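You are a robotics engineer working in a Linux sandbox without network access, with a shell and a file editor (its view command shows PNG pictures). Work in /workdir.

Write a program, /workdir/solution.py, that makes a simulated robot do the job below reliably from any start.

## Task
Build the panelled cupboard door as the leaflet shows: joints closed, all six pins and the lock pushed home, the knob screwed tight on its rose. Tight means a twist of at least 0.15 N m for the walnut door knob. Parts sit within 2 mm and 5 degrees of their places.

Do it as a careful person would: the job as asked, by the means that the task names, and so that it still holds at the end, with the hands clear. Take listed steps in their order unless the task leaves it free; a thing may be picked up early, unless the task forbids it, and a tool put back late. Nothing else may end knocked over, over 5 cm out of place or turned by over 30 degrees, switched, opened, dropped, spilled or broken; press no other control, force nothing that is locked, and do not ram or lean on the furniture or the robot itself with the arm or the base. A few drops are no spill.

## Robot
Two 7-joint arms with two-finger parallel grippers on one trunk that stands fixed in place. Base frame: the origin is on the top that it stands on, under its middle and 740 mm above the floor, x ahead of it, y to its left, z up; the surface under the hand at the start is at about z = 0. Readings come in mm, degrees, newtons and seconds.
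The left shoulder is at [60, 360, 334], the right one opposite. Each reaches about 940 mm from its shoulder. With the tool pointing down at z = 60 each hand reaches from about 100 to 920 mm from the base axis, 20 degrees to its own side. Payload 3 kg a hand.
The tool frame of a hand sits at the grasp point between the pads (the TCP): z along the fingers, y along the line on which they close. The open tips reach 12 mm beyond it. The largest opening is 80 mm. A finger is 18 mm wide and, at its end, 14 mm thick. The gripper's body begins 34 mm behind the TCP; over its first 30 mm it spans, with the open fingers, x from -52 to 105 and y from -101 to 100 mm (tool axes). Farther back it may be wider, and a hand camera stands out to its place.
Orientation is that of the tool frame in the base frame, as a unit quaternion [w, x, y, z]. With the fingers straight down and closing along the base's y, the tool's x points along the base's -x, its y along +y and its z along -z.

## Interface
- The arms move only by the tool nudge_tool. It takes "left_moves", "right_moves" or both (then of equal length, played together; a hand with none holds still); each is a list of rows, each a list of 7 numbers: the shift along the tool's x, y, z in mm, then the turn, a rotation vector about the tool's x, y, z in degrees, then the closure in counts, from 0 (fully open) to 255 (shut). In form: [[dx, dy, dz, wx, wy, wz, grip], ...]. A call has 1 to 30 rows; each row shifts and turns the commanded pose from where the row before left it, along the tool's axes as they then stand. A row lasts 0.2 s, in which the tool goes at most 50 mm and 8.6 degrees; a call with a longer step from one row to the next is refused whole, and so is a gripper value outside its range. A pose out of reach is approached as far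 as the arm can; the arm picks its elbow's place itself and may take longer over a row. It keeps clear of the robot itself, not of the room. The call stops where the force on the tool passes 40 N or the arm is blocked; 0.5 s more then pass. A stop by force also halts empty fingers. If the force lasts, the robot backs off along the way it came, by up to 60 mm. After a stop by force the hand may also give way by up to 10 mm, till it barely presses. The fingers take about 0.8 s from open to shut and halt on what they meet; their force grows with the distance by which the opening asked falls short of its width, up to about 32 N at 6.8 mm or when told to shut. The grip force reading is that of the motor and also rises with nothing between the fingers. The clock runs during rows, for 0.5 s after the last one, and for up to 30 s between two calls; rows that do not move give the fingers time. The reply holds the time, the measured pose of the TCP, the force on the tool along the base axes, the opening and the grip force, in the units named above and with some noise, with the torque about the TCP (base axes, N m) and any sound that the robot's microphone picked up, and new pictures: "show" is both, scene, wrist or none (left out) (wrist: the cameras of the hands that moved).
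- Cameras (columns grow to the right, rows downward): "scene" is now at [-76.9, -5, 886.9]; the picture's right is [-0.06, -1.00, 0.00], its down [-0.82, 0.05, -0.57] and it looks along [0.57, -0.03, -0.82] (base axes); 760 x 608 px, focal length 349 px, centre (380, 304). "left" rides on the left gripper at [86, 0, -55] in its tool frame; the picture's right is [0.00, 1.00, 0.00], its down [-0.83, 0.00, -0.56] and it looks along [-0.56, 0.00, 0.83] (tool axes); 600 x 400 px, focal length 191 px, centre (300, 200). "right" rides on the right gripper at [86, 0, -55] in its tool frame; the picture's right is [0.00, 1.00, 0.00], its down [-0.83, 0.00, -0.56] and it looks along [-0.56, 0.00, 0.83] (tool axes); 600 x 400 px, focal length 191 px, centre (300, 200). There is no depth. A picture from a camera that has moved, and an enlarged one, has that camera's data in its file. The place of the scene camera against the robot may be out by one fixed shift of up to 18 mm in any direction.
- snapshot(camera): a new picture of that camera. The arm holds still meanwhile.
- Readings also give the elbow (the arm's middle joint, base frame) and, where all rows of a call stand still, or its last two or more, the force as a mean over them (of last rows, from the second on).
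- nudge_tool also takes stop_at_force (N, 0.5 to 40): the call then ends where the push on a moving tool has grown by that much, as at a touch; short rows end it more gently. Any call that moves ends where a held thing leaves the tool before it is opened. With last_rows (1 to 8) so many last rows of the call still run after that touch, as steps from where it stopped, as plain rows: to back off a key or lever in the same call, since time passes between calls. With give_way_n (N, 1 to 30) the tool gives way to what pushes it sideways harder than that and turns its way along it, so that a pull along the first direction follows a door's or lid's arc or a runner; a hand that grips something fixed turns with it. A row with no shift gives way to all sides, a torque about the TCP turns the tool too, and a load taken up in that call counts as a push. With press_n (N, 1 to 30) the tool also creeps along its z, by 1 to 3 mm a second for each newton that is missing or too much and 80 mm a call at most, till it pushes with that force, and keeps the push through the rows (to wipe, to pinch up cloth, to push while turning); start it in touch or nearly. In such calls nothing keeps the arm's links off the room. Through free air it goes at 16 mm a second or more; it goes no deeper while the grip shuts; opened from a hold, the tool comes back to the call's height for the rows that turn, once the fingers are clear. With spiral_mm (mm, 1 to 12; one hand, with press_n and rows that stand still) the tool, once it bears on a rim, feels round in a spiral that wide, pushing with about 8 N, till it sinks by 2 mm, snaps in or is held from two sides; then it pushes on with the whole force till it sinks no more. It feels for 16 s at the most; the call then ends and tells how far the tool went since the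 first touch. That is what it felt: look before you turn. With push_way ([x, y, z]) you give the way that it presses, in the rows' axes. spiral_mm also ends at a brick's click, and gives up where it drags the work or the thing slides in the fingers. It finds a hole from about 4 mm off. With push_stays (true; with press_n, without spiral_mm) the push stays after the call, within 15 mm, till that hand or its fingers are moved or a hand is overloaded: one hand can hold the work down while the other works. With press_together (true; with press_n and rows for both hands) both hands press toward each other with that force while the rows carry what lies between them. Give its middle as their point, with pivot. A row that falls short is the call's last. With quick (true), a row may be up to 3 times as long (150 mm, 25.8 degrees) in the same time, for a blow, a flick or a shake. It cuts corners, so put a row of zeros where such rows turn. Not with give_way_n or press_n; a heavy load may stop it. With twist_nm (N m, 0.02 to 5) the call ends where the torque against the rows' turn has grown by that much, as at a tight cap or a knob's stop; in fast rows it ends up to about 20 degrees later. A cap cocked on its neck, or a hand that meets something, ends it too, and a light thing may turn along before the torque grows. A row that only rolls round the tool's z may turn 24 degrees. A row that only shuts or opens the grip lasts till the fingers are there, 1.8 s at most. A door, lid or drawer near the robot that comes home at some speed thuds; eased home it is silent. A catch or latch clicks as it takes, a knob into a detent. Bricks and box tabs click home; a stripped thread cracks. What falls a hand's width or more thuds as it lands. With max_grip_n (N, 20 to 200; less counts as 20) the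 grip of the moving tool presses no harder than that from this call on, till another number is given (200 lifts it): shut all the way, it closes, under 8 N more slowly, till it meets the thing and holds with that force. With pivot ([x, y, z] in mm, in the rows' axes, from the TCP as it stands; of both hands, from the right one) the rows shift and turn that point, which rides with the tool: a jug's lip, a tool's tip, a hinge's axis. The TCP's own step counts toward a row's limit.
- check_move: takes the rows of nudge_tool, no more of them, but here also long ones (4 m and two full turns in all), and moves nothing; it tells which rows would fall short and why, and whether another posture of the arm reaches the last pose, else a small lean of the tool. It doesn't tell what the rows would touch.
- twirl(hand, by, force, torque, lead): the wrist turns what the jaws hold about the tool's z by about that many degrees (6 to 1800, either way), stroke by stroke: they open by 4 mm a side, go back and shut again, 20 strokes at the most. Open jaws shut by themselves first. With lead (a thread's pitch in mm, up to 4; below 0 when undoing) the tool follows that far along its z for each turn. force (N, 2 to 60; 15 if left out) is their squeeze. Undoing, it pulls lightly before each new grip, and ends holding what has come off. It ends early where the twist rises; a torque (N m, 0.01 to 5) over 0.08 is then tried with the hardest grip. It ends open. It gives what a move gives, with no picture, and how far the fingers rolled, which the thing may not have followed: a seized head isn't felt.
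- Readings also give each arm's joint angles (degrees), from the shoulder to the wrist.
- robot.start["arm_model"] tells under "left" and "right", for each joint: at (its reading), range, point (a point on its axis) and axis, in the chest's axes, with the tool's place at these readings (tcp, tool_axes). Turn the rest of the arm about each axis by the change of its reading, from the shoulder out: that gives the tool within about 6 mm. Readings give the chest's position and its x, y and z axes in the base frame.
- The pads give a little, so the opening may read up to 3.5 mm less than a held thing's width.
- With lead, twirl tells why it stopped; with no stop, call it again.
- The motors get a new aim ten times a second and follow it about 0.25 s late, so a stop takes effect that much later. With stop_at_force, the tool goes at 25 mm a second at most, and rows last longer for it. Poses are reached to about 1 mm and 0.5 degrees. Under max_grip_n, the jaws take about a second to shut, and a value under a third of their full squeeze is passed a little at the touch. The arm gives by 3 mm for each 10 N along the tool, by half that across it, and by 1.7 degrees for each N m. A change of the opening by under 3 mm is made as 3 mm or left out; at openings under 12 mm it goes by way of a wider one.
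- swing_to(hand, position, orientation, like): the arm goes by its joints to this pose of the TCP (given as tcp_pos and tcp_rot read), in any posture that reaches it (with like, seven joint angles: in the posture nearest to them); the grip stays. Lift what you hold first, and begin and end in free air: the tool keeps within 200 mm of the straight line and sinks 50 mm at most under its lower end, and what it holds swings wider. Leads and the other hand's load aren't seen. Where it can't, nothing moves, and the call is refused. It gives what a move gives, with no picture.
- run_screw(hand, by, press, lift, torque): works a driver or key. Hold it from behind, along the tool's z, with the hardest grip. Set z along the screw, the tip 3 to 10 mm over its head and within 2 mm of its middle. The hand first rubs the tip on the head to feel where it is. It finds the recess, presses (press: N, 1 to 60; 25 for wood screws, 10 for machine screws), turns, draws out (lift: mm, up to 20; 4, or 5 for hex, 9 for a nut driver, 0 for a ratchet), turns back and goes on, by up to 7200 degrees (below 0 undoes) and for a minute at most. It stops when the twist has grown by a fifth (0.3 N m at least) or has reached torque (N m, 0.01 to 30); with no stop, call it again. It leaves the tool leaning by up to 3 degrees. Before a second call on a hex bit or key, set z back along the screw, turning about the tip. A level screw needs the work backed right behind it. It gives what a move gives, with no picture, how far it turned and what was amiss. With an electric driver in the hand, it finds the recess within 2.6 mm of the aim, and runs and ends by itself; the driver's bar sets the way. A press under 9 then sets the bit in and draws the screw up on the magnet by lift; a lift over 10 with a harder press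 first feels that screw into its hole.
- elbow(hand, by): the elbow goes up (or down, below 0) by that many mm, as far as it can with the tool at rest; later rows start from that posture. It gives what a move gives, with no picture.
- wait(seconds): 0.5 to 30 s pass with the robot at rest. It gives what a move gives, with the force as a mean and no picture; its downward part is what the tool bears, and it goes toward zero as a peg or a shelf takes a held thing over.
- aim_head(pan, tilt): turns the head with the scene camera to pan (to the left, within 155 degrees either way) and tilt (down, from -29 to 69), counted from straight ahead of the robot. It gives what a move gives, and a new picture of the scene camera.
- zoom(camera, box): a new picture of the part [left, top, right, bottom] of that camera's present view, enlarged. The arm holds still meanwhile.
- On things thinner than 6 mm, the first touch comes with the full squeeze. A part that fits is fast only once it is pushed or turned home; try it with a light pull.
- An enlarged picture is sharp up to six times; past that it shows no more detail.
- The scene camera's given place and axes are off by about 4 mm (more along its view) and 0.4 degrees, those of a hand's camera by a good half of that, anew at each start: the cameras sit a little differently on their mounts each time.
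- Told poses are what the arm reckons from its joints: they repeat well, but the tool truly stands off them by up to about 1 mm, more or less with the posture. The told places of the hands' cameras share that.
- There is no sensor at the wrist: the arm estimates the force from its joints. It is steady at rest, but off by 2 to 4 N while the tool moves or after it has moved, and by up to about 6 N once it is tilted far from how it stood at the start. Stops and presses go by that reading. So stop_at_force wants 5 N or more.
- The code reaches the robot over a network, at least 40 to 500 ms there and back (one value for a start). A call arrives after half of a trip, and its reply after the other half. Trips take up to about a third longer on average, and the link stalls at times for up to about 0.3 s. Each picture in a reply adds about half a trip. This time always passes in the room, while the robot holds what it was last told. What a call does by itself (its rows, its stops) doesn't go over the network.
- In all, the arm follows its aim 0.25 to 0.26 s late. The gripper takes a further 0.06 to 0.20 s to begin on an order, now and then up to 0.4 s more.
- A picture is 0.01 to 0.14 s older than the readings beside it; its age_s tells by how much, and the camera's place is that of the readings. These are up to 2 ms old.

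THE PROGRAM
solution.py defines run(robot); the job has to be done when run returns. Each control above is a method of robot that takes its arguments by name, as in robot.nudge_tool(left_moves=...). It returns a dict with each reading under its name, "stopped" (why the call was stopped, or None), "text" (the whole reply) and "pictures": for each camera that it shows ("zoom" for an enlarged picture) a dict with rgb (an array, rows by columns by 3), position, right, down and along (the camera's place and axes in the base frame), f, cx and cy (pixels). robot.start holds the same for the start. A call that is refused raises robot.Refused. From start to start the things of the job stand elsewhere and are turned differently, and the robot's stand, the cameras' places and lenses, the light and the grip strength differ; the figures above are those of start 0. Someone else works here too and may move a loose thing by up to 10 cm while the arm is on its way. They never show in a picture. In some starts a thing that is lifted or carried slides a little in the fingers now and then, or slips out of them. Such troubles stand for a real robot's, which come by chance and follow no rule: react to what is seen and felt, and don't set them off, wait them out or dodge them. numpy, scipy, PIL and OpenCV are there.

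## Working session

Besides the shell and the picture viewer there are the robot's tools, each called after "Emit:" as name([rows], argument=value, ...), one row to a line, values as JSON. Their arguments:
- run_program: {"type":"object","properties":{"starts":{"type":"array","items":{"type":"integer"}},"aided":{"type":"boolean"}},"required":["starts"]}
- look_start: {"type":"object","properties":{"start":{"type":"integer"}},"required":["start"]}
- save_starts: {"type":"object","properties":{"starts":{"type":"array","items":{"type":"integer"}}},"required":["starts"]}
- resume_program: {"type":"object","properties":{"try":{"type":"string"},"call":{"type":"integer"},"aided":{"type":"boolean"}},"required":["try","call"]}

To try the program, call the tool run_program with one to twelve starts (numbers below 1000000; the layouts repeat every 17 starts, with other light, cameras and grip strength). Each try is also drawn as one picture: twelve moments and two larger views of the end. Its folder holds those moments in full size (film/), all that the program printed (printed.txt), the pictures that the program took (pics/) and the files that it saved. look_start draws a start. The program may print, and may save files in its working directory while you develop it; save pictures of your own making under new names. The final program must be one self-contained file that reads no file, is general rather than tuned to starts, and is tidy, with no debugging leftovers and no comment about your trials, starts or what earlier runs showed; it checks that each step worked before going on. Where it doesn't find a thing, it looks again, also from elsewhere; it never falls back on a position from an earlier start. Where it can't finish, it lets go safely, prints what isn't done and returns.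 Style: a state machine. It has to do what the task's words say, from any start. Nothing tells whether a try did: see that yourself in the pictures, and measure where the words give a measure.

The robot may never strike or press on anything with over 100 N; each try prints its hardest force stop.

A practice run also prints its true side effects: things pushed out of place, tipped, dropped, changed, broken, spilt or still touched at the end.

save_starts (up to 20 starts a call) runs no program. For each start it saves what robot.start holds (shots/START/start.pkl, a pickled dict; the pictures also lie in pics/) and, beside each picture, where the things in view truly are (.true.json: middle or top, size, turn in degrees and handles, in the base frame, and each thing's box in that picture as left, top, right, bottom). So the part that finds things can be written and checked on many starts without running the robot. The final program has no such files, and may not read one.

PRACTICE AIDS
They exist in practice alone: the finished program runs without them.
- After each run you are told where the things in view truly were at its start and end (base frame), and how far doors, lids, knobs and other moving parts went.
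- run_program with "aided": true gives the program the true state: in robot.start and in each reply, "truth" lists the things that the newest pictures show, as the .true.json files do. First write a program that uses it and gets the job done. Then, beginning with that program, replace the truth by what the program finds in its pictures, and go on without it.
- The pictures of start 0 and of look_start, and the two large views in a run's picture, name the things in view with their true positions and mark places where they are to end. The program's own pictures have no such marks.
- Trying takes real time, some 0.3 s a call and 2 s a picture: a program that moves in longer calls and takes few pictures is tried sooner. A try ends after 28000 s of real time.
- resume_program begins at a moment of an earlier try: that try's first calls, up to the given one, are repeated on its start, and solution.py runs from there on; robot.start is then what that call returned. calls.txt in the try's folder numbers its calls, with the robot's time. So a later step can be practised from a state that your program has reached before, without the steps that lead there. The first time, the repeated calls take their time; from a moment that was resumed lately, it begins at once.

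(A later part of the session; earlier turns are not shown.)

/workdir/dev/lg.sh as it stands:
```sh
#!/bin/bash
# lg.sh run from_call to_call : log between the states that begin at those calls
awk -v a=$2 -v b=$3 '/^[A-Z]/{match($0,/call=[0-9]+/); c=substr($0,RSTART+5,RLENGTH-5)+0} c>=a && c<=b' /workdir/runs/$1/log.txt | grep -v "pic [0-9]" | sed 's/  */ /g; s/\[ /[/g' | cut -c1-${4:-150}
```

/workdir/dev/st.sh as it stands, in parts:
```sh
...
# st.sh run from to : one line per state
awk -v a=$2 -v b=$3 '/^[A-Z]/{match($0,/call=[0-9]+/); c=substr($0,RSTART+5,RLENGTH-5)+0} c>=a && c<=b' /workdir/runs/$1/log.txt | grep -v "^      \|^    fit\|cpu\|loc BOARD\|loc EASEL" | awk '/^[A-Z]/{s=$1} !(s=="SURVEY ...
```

Emit:
run_program(starts=[102,103,104,108,111,113,114,117], aided=true)

```text
start 102: the program ran to its end; ended at 1002 s after 667 calls; force stops 0; side effects: none; picture: runs/031_start102/film.png
truly, at the start (base frame, mm): top door rail middle [480.0, -217.0, 19.0], turned -87.0 degrees; narrow door rail middle [480.0, -140.0, 19.0], turned 88.0 degrees; wide door rail middle [425.0, -343.0, 19.0], turned -169.0 degrees; raised walnut panel middle [423.0, 252.0, 19.0], turned -67.0 degrees; raised walnut panel middle [509.0, 362.0, 19.0], turned 82.0 degrees; closing stile middle [662.0, -324.0, 25.0], turned 62.0 degrees; red joint pin middle [562.0, 225.0, 29.0], turned 90.0 degrees; red joint pin middle [562.0, 267.0, 29.0], turned 90.0 degrees; red joint pin middle [562.0, 309.0, 29.0], turned 90.0 degrees; red joint pin middle [604.0, 225.0, 29.0], turned 90.0 degrees; red joint pin middle [604.0, 267.0, 29.0], turned 90.0 degrees; red joint pin middle [604.0, 309.0, 29.0], turned 90.0 degrees; brass lock barrel middle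 [729.0, 204.0, 14.0], turned -127.0 degrees; brass knob rose middle [672.0, 245.0, 21.0], turned 90.0 degrees; walnut door knob middle [669.0, 426.0, 24.0], turned 119.0 degrees; cupboard door kit board middle [550.0, 45.0, 12.0], turned 90.0 degrees
truly, at the end (base frame, mm): top door rail middle [501.0, -43.0, 19.0], turned 90.0 degrees; narrow door rail middle [501.0, 41.0, 19.0], turned 90.0 degrees; wide door rail middle [501.0, 130.0, 19.0], turned 90.0 degrees; raised walnut panel middle [501.0, 80.0, 19.0], turned -90.0 degrees; raised walnut panel middle [500.0, 1.0, 19.0], turned 90.0 degrees; closing stile middle [563.0, 46.0, 25.0], turned 90.0 degrees; red joint pin middle [556.0, 130.0, 29.0], turned 101.0 degrees; red joint pin middle [445.0, 129.0, 29.0], turned 56.0 degrees; red joint pin middle [445.0, -44.0, 29.0], turned 79.0 degrees; red joint pin middle [556.0, -44.0, 29.0], turned 56.0 degrees; red joint pin middle [445.0, 41.0, 29.0], turned 56.0 degrees; red joint pin middle [556.0, 41.0, 29.0], turned 57.0 degrees; brass lock barrel middle [565.0, 86.0, 25.0], turned -90.0 degrees; brass knob rose middle [565.0, -1.0, 31.0], turned 91.0 degrees; walnut door knob middle [565.0, -1.0, 48.0], turned 92.0 degrees
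The door is built.
real 1210 cpu 92

start 103: the program ran to its end; ended at 1125 s after 710 calls; force stops 0; side effects: none; picture: runs/031_start103/film.png
truly, at the start (base frame, mm): top door rail middle [480.0, -217.0, 19.0], turned -87.0 degrees; narrow door rail middle [480.0, -140.0, 19.0], turned 88.0 degrees; wide door rail middle [479.0, -373.0, 19.0], turned -62.0 degrees; raised walnut panel middle [417.0, 249.0, 19.0], turned 111.0 degrees; raised walnut panel middle [458.0, 350.0, 19.0], turned 86.0 degrees; closing stile middle [629.0, 31.0, 25.0], turned -87.0 degrees; red joint pin middle [562.0, 225.0, 29.0], turned 90.0 degrees; red joint pin middle [562.0, 267.0, 29.0], turned 90.0 degrees; red joint pin middle [562.0, 309.0, 29.0], turned 90.0 degrees; red joint pin middle [604.0, 225.0, 29.0], turned 90.0 degrees; red joint pin middle [604.0, 267.0, 29.0], turned 90.0 degrees; red joint pin middle [604.0, 309.0, 29.0], turned 90.0 degrees; brass lock barrel middle [716.0, 175.0, 23.0], turned -89.0 degrees; brass knob rose middle [672.0, 245.0, 21.0], turned 90.0 degrees; walnut door knob middle [640.0, 444.0, 24.0], turned 173.0 degrees; cupboard door kit board middle [550.0, 45.0, 12.0], turned 90.0 degrees
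truly, at the end (base frame, mm): top door rail middle [502.0, -43.0, 19.0], turned 90.0 degrees; narrow door rail middle [501.0, 41.0, 19.0], turned 90.0 degrees; wide door rail middle [501.0, 130.0, 19.0], turned 90.0 degrees; raised walnut panel middle [501.0, 81.0, 19.0], turned 91.0 degrees; raised walnut panel middle [501.0, 1.0, 19.0], turned 91.0 degrees; closing stile middle [564.0, 46.0, 25.0], turned 90.0 degrees; red joint pin middle [445.0, 129.0, 29.0], turned 57.0 degrees; red joint pin middle [557.0, 130.0, 29.0], turned 56.0 degrees; red joint pin middle [558.0, -43.0, 29.0], turned 56.0 degrees; red joint pin middle [446.0, -43.0, 29.0], turned 80.0 degrees; red joint pin middle [558.0, 41.0, 29.0], turned 57.0 degrees; red joint pin middle [445.0, 41.0, 29.0], turned 57.0 degrees; brass lock barrel middle [566.0, 86.0, 25.0], turned -90.0 degrees; brass knob rose middle [566.0, -1.0, 31.0], turned 91.0 degrees; walnut door knob middle [566.0, -1.0, 48.0], turned 139.0 degrees
The door is built.
real 1374 cpu 93

start 104: the program ran to its end; ended at 1103 s after 745 calls; force stops 0; side effects: none; picture: runs/031_start104/film.png
truly, at the start (base frame, mm): top door rail middle [430.0, -267.0, 19.0], turned -87.0 degrees; narrow door rail middle [430.0, -190.0, 19.0], turned 88.0 degrees; wide door rail middle [351.0, -399.0, 19.0], turned 31.0 degrees; raised walnut panel middle [431.0, 198.0, 19.0], turned 64.0 degrees; raised walnut panel middle [365.0, 308.0, 19.0], turned -80.0 degrees; closing stile middle [578.0, -346.0, 25.0], turned 106.0 degrees; red joint pin middle [512.0, 175.0, 29.0], turned 90.0 degrees; red joint pin middle [512.0, 217.0, 29.0], turned 90.0 degrees; red joint pin middle [512.0, 259.0,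 29.0], turned 90.0 degrees; red joint pin middle [554.0, 175.0, 29.0], turned 90.0 degrees; red joint pin middle [554.0, 217.0, 29.0], turned 90.0 degrees; red joint pin middle [554.0, 259.0, 29.0], turned 90.0 degrees; brass lock barrel middle [566.0, 312.0, 23.0], turned 3.0 degrees; brass knob rose middle [622.0, 195.0, 21.0], turned 90.0 degrees; walnut door knob middle [509.0, 413.0, 24.0], turned -90.0 degrees; cupboard door kit board middle [500.0, -5.0, 12.0], turned 90.0 degrees
truly, at the end (base frame, mm): top door rail middle [451.0, -93.0, 19.0], turned 90.0 degrees; narrow door rail middle [451.0, -9.0, 19.0], turned 90.0 degrees; wide door rail middle [451.0, 80.0, 19.0], turned 90.0 degrees; raised walnut panel middle [451.0, 31.0, 19.0], turned 90.0 degrees; raised walnut panel middle [451.0, -49.0, 19.0], turned -89.0 degrees; closing stile middle [513.0, -4.0, 25.0], turned 90.0 degrees; red joint pin middle [395.0, 80.0, 29.0], turned 81.0 degrees; red joint pin middle [507.0, 80.0, 29.0], turned 79.0 degrees; red joint pin middle [395.0, -9.0, 29.0], turned 84.0 degrees; red joint pin middle [395.0, -94.0, 29.0], turned 101.0 degrees; red joint pin middle [507.0, -93.0, 29.0], turned 80.0 degrees; red joint pin middle [507.0, -9.0, 29.0], turned 80.0 degrees; brass lock barrel middle [516.0, 36.0, 25.0], turned -90.0 degrees; brass knob rose middle [515.0, -51.0, 31.0], turned 77.0 degrees; walnut door knob middle [515.0, -51.0, 48.0], turned -118.0 degrees
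The door is built.
CARRY rose: the held thing left the tool; the  @587 
real 1316 cpu 97

start 108: the program ran to its end; ended at 1050 s after 734 calls; force stops 0; side effects: none; picture: runs/031_start108/film.png
truly, at the start (base frame, mm): top door rail middle [480.0, -217.0, 19.0], turned -87.0 degrees; narrow door rail middle [480.0, -140.0, 19.0], turned 88.0 degrees; wide door rail middle [450.0, -311.0, 19.0], turned -97.0 degrees; raised walnut panel middle [457.0, 225.0, 19.0], turned 0.0 degrees; raised walnut panel middle [431.0, 351.0, 19.0], turned -37.0 degrees; closing stile middle [618.0, -142.0, 25.0], turned 79.0 degrees; red joint pin middle [562.0, 225.0, 29.0], turned 90.0 degrees; red joint pin middle [562.0, 267.0, 29.0], turned 90.0 degrees; red joint pin middle [562.0, 309.0, 29.0], turned 90.0 degrees; red joint pin middle [604.0, 225.0, 29.0], turned 90.0 degrees; red joint pin middle [604.0, 267.0, 29.0], turned 90.0 degrees; red joint pin middle [604.0, 309.0, 29.0], turned 90.0 degrees; brass lock barrel middle [639.0, 76.0, 23.0], turned 80.0 degrees; brass knob rose middle [672.0, 245.0, 21.0], turned 90.0 degrees; walnut door knob middle [668.0, 170.0, 24.0], turned 147.0 degrees; cupboard door kit board middle [550.0, 45.0, 12.0], turned 90.0 degrees
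truly, at the end (base frame, mm): top door rail middle [501.0, -44.0, 19.0], turned 90.0 degrees; narrow door rail middle [501.0, 40.0, 19.0], turned 90.0 degrees; wide door rail middle [501.0, 129.0, 19.0], turned 90.0 degrees; raised walnut panel middle [500.0, 0.0, 19.0], turned 90.0 degrees; raised walnut panel middle [500.0, 80.0, 19.0], turned -91.0 degrees; closing stile middle [563.0, 45.0, 25.0], turned 90.0 degrees; red joint pin middle [445.0, 129.0, 29.0], turned 56.0 degrees; red joint pin middle [445.0, 40.0, 29.0], turned 58.0 degrees; red joint pin middle [445.0, -44.0, 29.0], turned 59.0 degrees; red joint pin middle [556.0, 40.0, 29.0], turned 56.0 degrees; red joint pin middle [556.0, 129.0, 29.0], turned 56.0 degrees; red joint pin middle [556.0, -44.0, 29.0], turned 56.0 degrees; brass lock barrel middle [565.0, 86.0, 25.0], turned 89.0 degrees; brass knob rose middle [565.0, -1.0, 31.0], turned 90.0 degrees; walnut door knob middle [565.0, -2.0, 48.0], turned 119.0 degrees
The door is built.
real 1371 cpu 110

start 111: the program ran to its end; ended at 1101 s after 707 calls; force stops 0; side effects: none; picture: runs/031_start111/film.png
truly, at the start (base frame, mm): top door rail middle [272.0, -146.0, 19.0], turned 41.0 degrees; narrow door rail middle [311.0, -85.0, 19.0], turned 43.0 degrees; wide door rail middle [177.0, -168.0, 19.0], turned -138.0 degrees; raised walnut panel middle [568.0, 203.0, 19.0], turned 48.0 degrees; raised walnut panel middle [642.0, 277.0, 19.0], turned 41.0 degrees; closing stile middle [397.0, -241.0, 25.0], turned 67.0 degrees; red joint pin middle [627.0, 116.0, 29.0], turned 45.0 degrees; red joint pin middle [657.0, 145.0, 29.0], turned 45.0 degrees; red joint pin middle [687.0, 175.0, 29.0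], turned 45.0 degrees; red joint pin middle [657.0, 86.0, 29.0], turned 45.0 degrees; red joint pin middle [687.0, 116.0, 29.0], turned 45.0 degrees; red joint pin middle [716.0, 145.0, 29.0], turned 45.0 degrees; brass lock barrel middle [613.0, 56.0, 23.0], turned -43.0 degrees; brass knob rose middle [719.0, 52.0, 21.0], turned 45.0 degrees; walnut door knob middle [747.0, 224.0, 24.0], turned -113.0 degrees; cupboard door leaflet middle [239.0, 173.0, 133.0], turned 41.0 degrees
truly, at the end (base frame, mm): top door rail middle [393.0, -32.0, 19.0], turned 45.0 degrees; narrow door rail middle [453.0, 28.0, 19.0], turned 45.0 degrees; wide door rail middle [516.0, 91.0, 19.0], turned 45.0 degrees; raised walnut panel middle [481.0, 55.0, 19.0], turned 45.0 degrees; raised walnut panel middle [424.0, -2.0, 19.0], turned 45.0 degrees; closing stile middle [500.0, -13.0, 25.0], turned 45.0 degrees; red joint pin middle [476.0, 130.0, 29.0], turned 34.0 degrees; red joint pin middle [354.0, 8.0, 29.0], turned 11.0 degrees; red joint pin middle [555.0, 51.0, 29.0], turned 11.0 degrees; red joint pin middle [492.0, -12.0, 29.0], turned 11.0 degrees; red joint pin middle [413.0, 67.0, 29.0], turned 11.0 degrees; red joint pin middle [432.0, -72.0, 29.0], turned 11.0 degrees; brass lock barrel middle [530.0, 13.0, 25.0], turned -135.0 degrees; brass knob rose middle [468.0, -48.0, 31.0], turned 46.0 degrees; walnut door knob middle [468.0, -48.0, 48.0], turned -171.0 degrees; cupboard door leaflet middle [239.0, 173.0, 133.0], turned 41.0 degrees
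The door is built.
real 1352 cpu 103

start 113: the program ran to its end; ended at 1407 s after 816 calls; force stops 0; side effects: none; picture: runs/031_start113/film.png
truly, at the start (base frame, mm): top door rail middle [480.0, -317.0, 19.0], turned -87.0 degrees; narrow door rail middle [501.0, -243.0, 19.0], turned 71.0 degrees; wide door rail middle [480.0, -494.0, 17.0], turned 72.0 degrees; raised walnut panel middle [481.0, 124.0, 19.0], turned 84.0 degrees; raised walnut panel middle [424.0, 264.0, 19.0], turned -152.0 degrees; closing stile middle [641.0, -42.0, 25.0], turned -121.0 degrees; red joint pin middle [562.0, 125.0, 29.0], turned 90.0 degrees; red joint pin middle [562.0, 167.0, 29.0], turned 90.0 degrees; red joint pin middle [562.0, 209.0, 29.0], turned 90.0 degrees; red joint pin middle [604.0, 125.0, 29.0], turned 90.0 degrees; red joint pin middle [604.0, 167.0, 29.0], turned 90.0 degrees; red joint pin middle [604.0, 209.0, 29.0], turned 90.0 degrees; brass lock barrel middle [714.0, 317.0, 23.0], turned 164.0 degrees; brass knob rose middle [672.0, 145.0, 21.0], turned 90.0 degrees; walnut door knob middle [706.0, 244.0, 24.0], turned 54.0 degrees; cupboard door kit board middle [550.0, -55.0, 12.0], turned 90.0 degrees
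truly, at the end (base frame, mm): top door rail middle [501.0, -144.0, 19.0], turned 90.0 degrees; narrow door rail middle [501.0, -60.0, 19.0], turned 90.0 degrees; wide door rail middle [501.0, 29.0, 19.0], turned 90.0 degrees; raised walnut panel middle [500.0, -19.0, 19.0], turned 90.0 degrees; raised walnut panel middle [501.0, -100.0, 19.0], turned 91.0 degrees; closing stile middle [563.0, -55.0, 25.0], turned 90.0 degrees; red joint pin middle [445.0, -144.0, 29.0], turned 90.0 degrees; red joint pin middle [445.0, -60.0, 29.0], turned 90.0 degrees; red joint pin middle [445.0, 29.0, 29.0], turned 80.0 degrees; red joint pin middle [556.0, 30.0, 29.0], turned 101.0 degrees; red joint pin middle [556.0, -60.0, 29.0], turned 56.0 degrees; red joint pin middle [556.0, -144.0, 29.0], turned 79.0 degrees; brass lock barrel middle [565.0, -15.0, 25.0], turned 89.0 degrees; brass knob rose middle [565.0, -102.0, 31.0], turned 90.0 degrees; walnut door knob middle [565.0, -102.0, 48.0], turned -1.0 degrees
The door is built.
EXAMINE narrow rail: a part is not where it was seen @44 
CARRY narrow rail: the held thing left the tool; the  @89 
EXAMINE wide rail: a part is not where it was seen @200 
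PUSH closing stile: the fingers met something on their @404 
INSPECT closing stile: the closing stile is not at its pl @419 
real 1592 cpu 144

start 114: the program ran to its end; ended at 1057 s after 737 calls; force stops 0; side effects: none; picture: runs/031_start114/film.png
truly, at the start (base frame, mm): top door rail middle [423.0, -379.0, 19.0], turned 92.0 degrees; narrow door rail middle [480.0, -290.0, 19.0], turned 88.0 degrees; wide door rail middle [445.0, -535.0, 19.0], turned 13.0 degrees; raised walnut panel middle [462.0, 120.0, 19.0], turned -85.0 degrees; raised walnut panel middle [458.0, 200.0, 19.0], turned 86.0 degrees; closing stile middle [630.0, -174.0, 25.0], turned -168.0 degrees; red joint pin middle [562.0, 75.0, 29.0], turned 90.0 degrees; red joint pin middle [562.0, 117.0, 29.0], turned 90.0 degrees; red joint pin middle [562.0, 159.0, 29.0], turned 90.0 degrees; red joint pin middle [604.0, 75.0, 29.0], turned 90.0 degrees; red joint pin middle [604.0, 117.0, 29.0], turned 90.0 degrees; red joint pin middle [604.0, 159.0, 29.0], turned 90.0 degrees; brass lock barrel middle [600.0, 298.0, 23.0], turned -6.0 degrees; brass knob rose middle [672.0, 95.0, 21.0], turned 90.0 degrees; walnut door knob middle [662.0, 148.0, 24.0], turned 117.0 degrees; cupboard door kit board middle [550.0, -105.0, 12.0], turned 90.0 degrees
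truly, at the end (base frame, mm): top door rail middle [500.0, -193.0, 19.0], turned 90.0 degrees; narrow door rail middle [500.0, -109.0, 19.0], turned 90.0 degrees; wide door rail middle [500.0, -20.0, 19.0], turned 90.0 degrees; raised walnut panel middle [500.0, -69.0, 19.0], turned -90.0 degrees; raised walnut panel middle [500.0, -149.0, 19.0], turned 90.0 degrees; closing stile middle [562.0, -104.0, 25.0], turned 90.0 degrees; red joint pin middle [444.0, -193.0, 29.0], turned 80.0 degrees; red joint pin middle [445.0, -20.0, 29.0], turned 79.0 degrees; red joint pin middle [556.0, -193.0, 29.0], turned 56.0 degrees; red joint pin middle [444.0, -109.0, 29.0], turned 87.0 degrees; red joint pin middle [556.0, -109.0, 29.0], turned 79.0 degrees; red joint pin middle [556.0, -20.0, 29.0], turned 101.0 degrees; brass lock barrel middle [565.0, -64.0, 25.0], turned -91.0 degrees; brass knob rose middle [565.0, -151.0, 31.0], turned 122.0 degrees; walnut door knob middle [564.0, -151.0, 48.0], turned 92.0 degrees
The door is built.
CARRY wide rail: the held thing left the tool; the  @171 
real 1294 cpu 109

start 117: the program ran to its end; ended at 1382 s after 896 calls; force stops 0; side effects: none; picture: runs/031_start117/film.png
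truly, at the start (base frame, mm): top door rail middle [480.0, -417.0, 19.0], turned -87.0 degrees; narrow door rail middle [480.0, -340.0, 19.0], turned 88.0 degrees; wide door rail middle [422.0, -548.0, 19.0], turned 4.0 degrees; raised walnut panel middle [509.0, 40.0, 19.0], turned -172.0 degrees; raised walnut panel middle [458.0, 150.0, 19.0], turned 86.0 degrees; closing stile middle [598.0, -506.0, 25.0], turned -95.0 degrees; red joint pin middle [562.0, 25.0, 29.0], turned 90.0 degrees; red joint pin middle [562.0, 67.0, 29.0], turned 90.0 degrees; red joint pin middle [562.0, 109.0, 29.0], turned 90.0 degrees; red joint pin middle [604.0, 25.0, 29.0], turned 90.0 degrees; red joint pin middle [604.0, 67.0, 29.0], turned 90.0 degrees; red joint pin middle [604.0, 109.0, 29.0], turned 90.0 degrees; brass lock barrel middle [666.0, -143.0, 23.0], turned 156.0 degrees; brass knob rose middle [672.0, 45.0, 21.0], turned 90.0 degrees; walnut door knob middle [607.0, 171.0, 24.0], turned 103.0 degrees; hanging stile middle [439.0, -155.0, 19.0], turned 90.0 degrees
truly, at the end (base frame, mm): top door rail middle [500.0, -245.0, 19.0], turned 90.0 degrees; narrow door rail middle [500.0, -161.0, 19.0], turned 90.0 degrees; wide door rail middle [500.0, -72.0, 19.0], turned 90.0 degrees; raised walnut panel middle [500.0, -201.0, 19.0], turned 89.0 degrees; raised walnut panel middle [501.0, -122.0, 19.0], turned 90.0 degrees; closing stile middle [562.0, -156.0, 25.0], turned 90.0 degrees; red joint pin middle [556.0, -161.0, 29.0], turned 101.0 degrees; red joint pin middle [556.0, -72.0, 29.0], turned 57.0 degrees; red joint pin middle [444.0, -244.0, 29.0], turned 34.0 degrees; red joint pin middle [444.0, -160.0, 29.0], turned 101.0 degrees; red joint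 pin middle [556.0, -245.0, 29.0], turned 55.0 degrees; red joint pin middle [444.0, -71.0, 29.0], turned 101.0 degrees; brass lock barrel middle [565.0, -116.0, 25.0], turned -89.0 degrees; brass knob rose middle [565.0, -203.0, 31.0], turned 60.0 degrees; walnut door knob middle [564.0, -203.0, 48.0], turned 13.0 degrees; hanging stile middle [438.0, -155.0, 19.0], turned 90.0 degrees
The door is built.
CARRY upper panel: the held thing left the tool; the  @211 
SET_DOWN upper panel: the part did not go down to its pl @247 
CARRY pin 1: the held thing left the tool; the  @568 
real 1578 cpu 130
```

```bash
cd /workdir && f(){ grep -v "^      \|^    fit [BFRH]\|cpu\|loc BOARD\|loc EASEL\|door moved" runs/$1/log.txt | awk -v a=$2 -v b=$3 '/^[A-Z]/{match($0,/call=[0-9]+/); c=substr($0,RSTART+5,RLENGTH-5)+0} c>=a && c<=b' | grep -v "loc \($4\)" | sed 's/  */ /g; s/ t=[0-9]*//; s/\[ /[/g; s/call=/@/' | tr '\n' ';' | sed 's/;\([A-Z]\)/\n\1/g' | grep -v "^RECOVER\|^FIND\|^CHOOSE" | cut -c1-260; echo; }; declare -f f > dev/f.sh; f 031_start113 38 72 "P\|RO\|L\|K\|C"; f 031_start113 194 222 "P\|RO\|L\|K\|C"; f 031_start117 211 262 "PI\|RO\|L\|K\|C"; dev/lg.sh 031_start117 247 247 | head
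```

```text
SURVEY @40; loc NARROW_RAIL 1.00[61.9 -188.2 9.5 y160.8 t0]; loc TOP_RAIL 1.00[41.2 -262.2 9.0 y3.1 t0]; loc WIDE_RAIL 0.59[177.4 -17.5 9.3 y59.5 t3]
MAKE_ROOM narrow rail @42; course right 1.59 grip [-0. 0. 15.] 60 tilts [0, 0] w 50 goal [200.0 -200.0 9.0 y90.0 t0]
EXAMINE narrow rail @44; true [41.1 -439.3] z[-2.0, 36.0] y-18 t12; loc WIDE_RAIL; loc WIDE_RAIL; SETBACK a part is not where it was seen; course right 1.59 grip [-0. 0. 15.] 60 tilts [0, 0] w 50 goal [200.0 -200.0 9.0 y90.0 t0]
SURVEY narrow rail @54; loc NARROW_RAIL 1.00[62.0 -188.3 9.3 y160.8 t0]; loc TOP_RAIL 1.00[41.2 -262.3 9.1 y3.1 t0]; loc WIDE_RAIL 0.80[40.0 -436.3 9.6 y162.2 t12]
MAKE_ROOM narrow rail @56; course right 0.27 grip [0. 0. 15.] 60 tilts [0, 0] w 38 goal [220.0 -225.0 9.0 y180.0 t0]
EXAMINE narrow rail @58; true [202.4 12.5] z[9.0, 41.0] y149 t0; course right 0.33 grip [0. 0. 15.] 59 tilts [0, 0] w 38 goal [220.0 -225.0 9.0 y180.0 t0]
GRASP narrow rail @62; grip [-0. 0.2 15.3] 0.0
CARRY narrow rail @67; true [220.3 -225.5] z[53.0, 86.0] y180 t0; fit CLOSING 0.84/116[219.5 -224.9 53.5 y179.9 t0] 0.84/116[219.5 -224.8 53.5 y179.9 t0]; grip [-0. 0.2 15.3] 0.0
SET_DOWN narrow rail @70;

SURVEY top rail @194; loc WIDE_RAIL 0.51[214.5 -182.5 9.3 y91.1 t6]
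EXAMINE wide rail @200; true [40.9 -439.9] z[-2.0, 36.0] y-18 t12; loc WIDE_RAIL; loc WIDE_RAIL; SETBACK a part is not where it was seen; course right 2.57 grip [-17. -0. 15.] 91 tilts [2, 0] w 50 goal [100.0 84.0 9.0 y180.0 t0]
SURVEY wide rail @210; loc WIDE_RAIL 0.81[40.1 -436.6 9.6 y162.4 t12]
EXAMINE wide rail @213; true [41.2 -439.4] z[-2.0, 36.0] y-18 t12; loc WIDE_RAIL 0.98[40.4 -437.9 7.9 y-17.8 t11]; true [41.2 -439.4] z[-2.0, 36.0] y-18 t12; loc WIDE_RAIL 0.82[40.6 -437.1 8.0 y162.3 t12]; true [41.2 -439.4] z[-2.0, 36.0] y-18 t12; loc WIDE_RA

CARRY upper panel @211; SETBACK stopped in row 9 (right hand): the held thing left the tool; the commanded pose is now the measured one; grip [0.4 0. 16.1] 0.0
SURVEY upper panel @221; loc PANEL 0.99[70.6 192.7 9.2 y98.2 t1] 0.81[54.6 275.5 8.0 y10.9 t0]
MAKE_ROOM upper panel @223; true [71.7 192.6] z[9.0, 29.0] y98 t0; loc PANEL 0.99[70.6 192.9 9.4 y98.2 t1]
MAKE_ROOM upper panel @230; course right 0.20 grip [0. 0. 34.] 0 tilts [0, 0] w 8 goal [200.0 125.0 9.0 y0.0 t0]
EXAMINE upper panel @232; true [123.7 179.4] z[12.0, 46.0] y-0 t0; true [123.7 179.4] z[12.0, 46.0] y-0 t0; course right 0.04 grip [0. 0. 34.] -1 tilts [0, 0] w 8 goal [200.0 125.0 9.0 y0.0 t0]
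GRASP upper panel @239; grip [0.1 0. 34.2] 0.0
CARRY upper panel @244; true [201.5 124.2] z[51.0, 85.0] y7 t0; fit PIN 0.98/57[199.8 124.7 52.3 y0.2 t0] 0.98/56[199.7 124.7 52.3 y0.2 t0]; grip [0.1 0. 34.2] 0.0
SET_DOWN upper panel @247; SETBACK the part did not go down to its place;

SET_DOWN upper panel t=351 call=247
 #249 nudge r [199.6 125.1 88.6] y0 w7.0 g42 F[-0.6 0.5 0.1] j3=15 e525 
 #250 nudge r [200.5 126. 49.1] y0 w7.0 g42 F[-0.3 0. -0.3] j3=13 e503 
 #251 nudge r [200.2 125.2 45.4] y0 w7.0 g43 F[-1.2 0.4 1.2] j3=13 e502 TOUCH 
 #252 nudge r [200.9 125.1 48.1] y-0 w7.0 g42 F[-0.5 1.6 0.4] j3=13 e503 
 #253 nudge r [201. 125. 45.1] y-0 w7.0 g42 F[-0.6 -0.2 1.1] j3=13 e501 TOUCH 
 #254 nudge r [200.4 126.3 48.3] y0 w7.0 g42 F[0.6 1.2 -0.8] j3=14 e502 
 #255 nudge r [200.9 126.1 45.1] y0 w7.0 g42 F[-0.1 0.1 1.4] j3=13 e501 TOUCH 
 #256 nudge r [199.4 125.4 48.8] y0 w7.0 g42 F[-1.4 -0.2 0.1] j3=13 e504 
 #257 nudge r [199.9 126.2 45.2] y0 w7.0 g42 F[-0.6 0. 0.8] j3=13 e501 TOUCH 
```

```bash
cd /workdir && ls && wc -l src/*.py && cat src/a_geometry.py src/b_kit.py
```

```text
dev
pics
runs
shots
solution.py
src
start0
tmp
  122 src/a_geometry.py
  170 src/b_kit.py
  377 src/c_vision.py
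  173 src/d_arm.py
  166 src/e_bench.py
  695 src/f_job.py
 1703 total
import itertools
from collections import Counter
from dataclasses import dataclass, field, replace
from enum import Enum, auto

import cv2
import numpy as np
from scipy.optimize import least_squares
from scipy.spatial.transform import Rotation

# ---------------------------------------------------------------------------
# Geometry (millimetres and degrees)
# ---------------------------------------------------------------------------

AHEAD, LEFT, UP = np.eye(3)
FINGERS_DOWN = np.diag([-1.0, 1.0, -1.0])


def turn(vector):
    """Rotation matrix of a rotation vector."""
    return Rotation.from_rotvec(np.array(vector, float), degrees=True).as_matrix()


def turn_of(rot):
    """Rotation vector of a rotation matrix."""
    return Rotation.from_matrix(rot).as_rotvec(degrees=True)


def wrap(angle, low=-180.0):
    return (angle - low) % 360.0 + low


def length(vectors):
    return np.linalg.norm(vectors, axis=-1)


def unit(vectors):
    return vectors / (length(vectors)[..., None] + 1e-12)


def angle_between(a, b):
    return np.degrees(np.arccos(np.clip(unit(a) @ unit(b), -1, 1)))


class Pose:
    """A rigid transform; `a @ b` chains poses or maps points."""

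    def __init__(self, pos=(0, 0, 0), rot=None):
        self.pos = np.array(pos, float)
        self.rot = np.eye(3) if rot is None else rot

    def __matmul__(self, other):
        if isinstance(other, Pose):
            return Pose(self.pos + self.rot @ other.pos, self.rot @ other.rot)
        return self.pos + np.asarray(other, float) @ self.rot.T

    @property
    def inv(self):
        return Pose(-self.rot.T @ self.pos, self.rot.T)

    @property
    def axis(self):
        return self.rot[:, 2]

    @property
    def yaw(self):
        r = self.rot
        return np.degrees(np.arctan2(r[1, 0] - r[0, 1], r[0, 0] + r[1, 1]))

    @property
    def tilt(self):
        return angle_between(self.axis, UP)

    def moved(self, shift):
        return Pose(self.pos + shift, self.rot)

    def at_height(self, z):
        return Pose([*self.pos[:2], z], self.rot)

    def levelled(self, z):
        return flat(*self.pos[:2], z, self.yaw)


def flat(x, y, z=0.0, yaw=0.0):
    return Pose([x, y, z], turn(UP * yaw))


def twist(vector):
    """Pose from a shift and a rotation vector."""
    return Pose(vector[:3], turn(vector[3:6]))


def tool(x, y, z, yaw=0.0, tilt=0.0):
    """Hand pose with the fingers down, tilted about the line they close on."""
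    return Pose([x, y, z], turn(UP * yaw) @ turn(-LEFT * tilt) @ FINGERS_DOWN)


def box(xs, ys, zs):
    return np.array(list(itertools.product(xs, ys, zs)), float)


def rectangle(xs, ys, z):
    return np.array([[xs[0], ys[0], z], [xs[1], ys[0], z], [xs[1], ys[1], z], [xs[0], ys[1], z]], float)


def circle(radius, z, x=0.0, y=0.0, count=32):
    a = np.arange(count) * 2 * np.pi / count
    return np.stack([x + radius * np.cos(a), y + radius * np.sin(a), np.full(count, float(z))], axis=1)


def span(half):
    return (-half, half)


def gap(points, pose, boxes):
    """The least distance from the points to boxes that lie in the pose's frame; negative inside."""
    local = pose.inv @ points
    return min(np.maximum(one.min(axis=0) - local, local - one.max(axis=0)).max(axis=1).min(initial=np.inf) for one in boxes)


def grown(points, margin):
    return np.vstack([points + shift for shift in rectangle(span(margin), span(margin), 0)])


# ---------------------------------------------------------------------------
# The kit. A part's frame has its origin under its middle; in the finished door
# its axes are the door's: x from the hanging to the closing stile, y along them.
# ---------------------------------------------------------------------------

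BOARD_Z = 9.0
WOOD = 20.0
DOOR_Z = BOARD_Z + WOOD
JOINT_YS = (-89.0, -5.0, 84.0)
STUD = (3.0, -47.0)
LOCK_HOLE = (3.0, 40.0)
BOARD_IN_DOOR = flat(111, 0)
HALF_TURN = flat(0, 0, 0, 180)


def loop(points):
    """Closed line; lines run with the face that they bound on their left."""
    return np.vstack([points, points[:1]])


def spaced(lines):
    """Points and tangents about every 3 mm along the lines."""
    points, tangents = [], []
    for line in lines:
        for a, b in zip(line[:-1], line[1:]):
            count = max(1, int(length(b - a) / 3))
            points += [a + (b - a) * (i + 0.5) / count for i in range(count)]
            tangents += [unit(b - a)] * count
    return np.reshape(points, (-1, 3)), np.reshape(tangents, (-1, 3))


def filled(solid, pitch):
    """A grid of points that fills a box."""
    ranges = zip(solid.min(axis=0), solid.max(axis=0))
    return box(*(np.linspace(low, high, int((high - low) / pitch) + 2) for low, high in ranges))


@dataclass(eq=False)
class Shape:
    """A kind of thing: its bulk as convex solids, its top edges as lines and holes."""
    material: str
    width: float
    face: float  # height of the outline that shows from above
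    solids: list
    lines: list = field(default_factory=list)
    holes: list = field(default_factory=list)
    round: bool = False

    def __post_init__(self):
        self.corners = np.vstack(self.solids)
        self.height = self.corners[:, 2].max()
        self.middle = np.array([0, 0, self.height / 2])
        self.size = length(self.corners - self.middle).max()
        self.points, self.tangents = spaced(self.lines + [loop(hole)[::-1] for hole in self.holes])
        self.cloud = self.corners if self.round else np.vstack([filled(one, self.width / 5) for one in self.solids])
        self.bulk = np.vstack([self.cloud, self.points])

    def turned(self, vector):
        """The motion that turns the shape about its middle."""
        return Pose(self.middle, turn(vector)) @ Pose(-self.middle)

    def on_side(self, tilt=90):
        """The pose of a turned part that lies along the x axis."""
        return Pose(UP * self.width / 2, turn(LEFT * tilt)) @ Pose(-self.middle)


def rail_shape(width):
    w, t = width / 2, width / 2 - 7
    half = [np.array(line, float) for line in (
        [[-43, -t - 1, WOOD], [-43, -w, WOOD], [43, -w, WOOD], [43, -t - 1, WOOD]],
        [[49, -t, 14], [67, -t, 14]], [[69, 2 - t, 12], [69, t - 2, 12]], [[67, t, 14], [49, t, 14]])]
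    return Shape("oak", width, WOOD, [box(span(43), span(w), (0, WOOD)), box(span(69), span(t), (6, 14))],
                 half + [line * [-1, -1, 1] for line in half], [circle(4.18, 14, x, 0, 16) for x in span(56)])


def stile_shape(hole_x, more_solids=(), more_holes=()):
    return Shape("oak", 38, WOOD, [box(span(19), span(109), (0, WOOD)), *more_solids],
                 [loop(rectangle(span(19), span(109), WOOD))],
                 [circle(4.18, WOOD, hole_x, y, 16) for y in JOINT_YS] + list(more_holes))


def plate_shape(material, depth, breadth, height):
    xs, ys = span(depth / 2), span(breadth / 2)
    return Shape(material, depth, height, [box(xs, ys, (0, height))], [loop(rectangle(xs, ys, height))])


def turned_shape(material, profile, **edges):
    """A lathe-turned part from its (radius, height) profile."""
    solids = [np.vstack([circle(*a), circle(*b)]) for a, b in zip(profile[:-1], profile[1:]) if b[1] > a[1]]
    radius, face = max(profile)
    return Shape(material, 2 * radius, face, solids, round=True, **edges)


BOARD = plate_shape("board", 340, 860, BOARD_Z)
EASEL_FOOT = plate_shape("paper", 190, 418, 2)
FENCE = plate_shape("oak", 43, 242, 15)
RACK = plate_shape("oak", 68, 110, 15)
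PEG = turned_shape("oak", [(7, 0), (7, 14)])
HANGING = stile_shape(6)
CLOSING = stile_shape(-6, [box(span(2.5), span(2.5), (WOOD, 32)) + [*STUD, 0]], [circle(8.25, WOOD, *LOCK_HOLE, 16)])
TOP_RAIL, NARROW_RAIL, WIDE_RAIL = rail_shape(40), rail_shape(32), rail_shape(50)
PANEL = Shape("walnut", 59, 12, [box(span(48.5), span(29.5), (7, 13)), box(span(41), span(22), (0, WOOD))],
              [loop(rectangle(span(48.5), span(29.5), 12))])
PIN = turned_shape("red", [(2, 0), (4, 5), (4, 33.4), (3.4, 34)])
PIN_HEAD = turned_shape("red", [(4, 12), (4, 33.4), (3.4, 34)])
ROSE = turned_shape("brass", [(14, 0), (14, 2.8), (12.65, 4)], lines=[loop(circle(12.7, 4))], holes=[circle(2.9, 4, count=16)])
ROSE_BACK = turned_shape("brass", [(12.65, 0), (14, 1.2), (14, 4)], holes=ROSE.holes)
LOCK = turned_shape("brass", [(7.1, 0), (8, 1.5), (8, 18), (10.5, 18), (10.5, 26), (9.5, 27)], holes=[circle(5.65, 27, count=16)])
KNOB = turned_shape("walnut", [(9, 0), (9, 3), (6.8, 9), (6.8, 13), (14, 17), (14, 25), (11, 28.5), (4, 29.5)])

FIXTURES = [(FENCE, flat(-11.5, 0, BOARD_Z)), (RACK, flat(144, 222, BOARD_Z)), (PEG, flat(233, 200, BOARD_Z))]
STORED_AT = {PIN: 12.0, ROSE: 19.0}  # heights in the rack and on the peg
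GRIP_HEIGHT = {PANEL: 16.0, PIN: 34.0, ROSE: 10.0, LOCK: 31.7, KNOB: 26.0}
WAISTS = {PIN: (29, 18, 10), ROSE: (2,), LOCK: (22,), KNOB: (21,)}  # where a toppled part can be held


@dataclass(eq=False)
class Place:
    """Where a part belongs, in the door's frame, and how far it has got."""
    name: str
    shape: Shape
    home: Pose
    start: Pose  # where it is set down or has entered its hole
    room: list  # boxes that must be empty for the part and the fingers
    groove: int = 0  # the side, along y, of a rail's only groove
    at: Pose = None
    tight: bool = False
    done: bool = False

    @property
    def joint_gap(self):
        """How far a part that slides in still stands out; a stile at its worse end."""
        return self.at.pos[0] - self.home.pos[0] + abs(np.radians(self.at.yaw)) * 90 * (self.shape is CLOSING)

    @property
    def goals(self):
        """The poses at the start that look alike."""
        step = {CLOSING: 360, PIN: 30, ROSE: 30, KNOB: 30}.get(self.shape, 180)
        return [self.start @ flat(0, 0, 0, yaw) for yaw in range(0, 360, step)]


def slid_in(name, shape, x, y, start_x, finger_xs, groove=0):
    reach, side = shape.corners[:, :2].max(axis=0) + 6
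    fingers = 62 if shape is CLOSING else side + 18
    room = [box((x, start_x + reach), (y - side, y + side), (0, 60)), box(finger_xs, (y - fingers, y + fingers), (0, 60))]
    return Place(name, shape, flat(x, y, BOARD_Z), flat(start_x, y, BOARD_Z), room, groove)


def put_on(name, shape, x, y, z, rim):
    return Place(name, shape, flat(x, y, z), flat(x, y, rim - 4), [box(span(30), span(30), (DOOR_Z, 70)) + [x, y, 0]])


def leaflet():
    """The places in the leaflet's order; the hanging stile comes ready in its fence."""
    stud, lock_hole = np.add(STUD, (124, 0)), np.add(LOCK_HOLE, (124, 0))
    hanging = flat(0, 0, BOARD_Z)
    return [Place("hanging stile", HANGING, hanging, hanging, [], at=hanging, done=True),
            slid_in("narrow rail", NARROW_RAIL, 62, JOINT_YS[1], 100, (45, 135)),
            slid_in("top rail", TOP_RAIL, 62, JOINT_YS[0], 100, (45, 135), groove=1),
            slid_in("wide rail", WIDE_RAIL, 62, JOINT_YS[2], 100, (45, 135), groove=-1),
            slid_in("upper panel", PANEL, 62, -45, 184, (130, 225)),
            slid_in("lower panel", PANEL, 62, 35, 184, (130, 225)),
            slid_in("closing stile", CLOSING, 124, 0, 156, (124, 208)),
            *(put_on(f"pin {number}", PIN, x, y, 12, DOOR_Z)
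              for number, (x, y) in enumerate(itertools.product((6, 118), sorted(JOINT_YS, key=abs)[::-1]), 1)),
            put_on("rose", ROSE, *stud, DOOR_Z, 41),
            put_on("lock", LOCK, *lock_hole, 11, DOOR_Z),
            put_on("knob", KNOB, *stud, 33, 41)]
```

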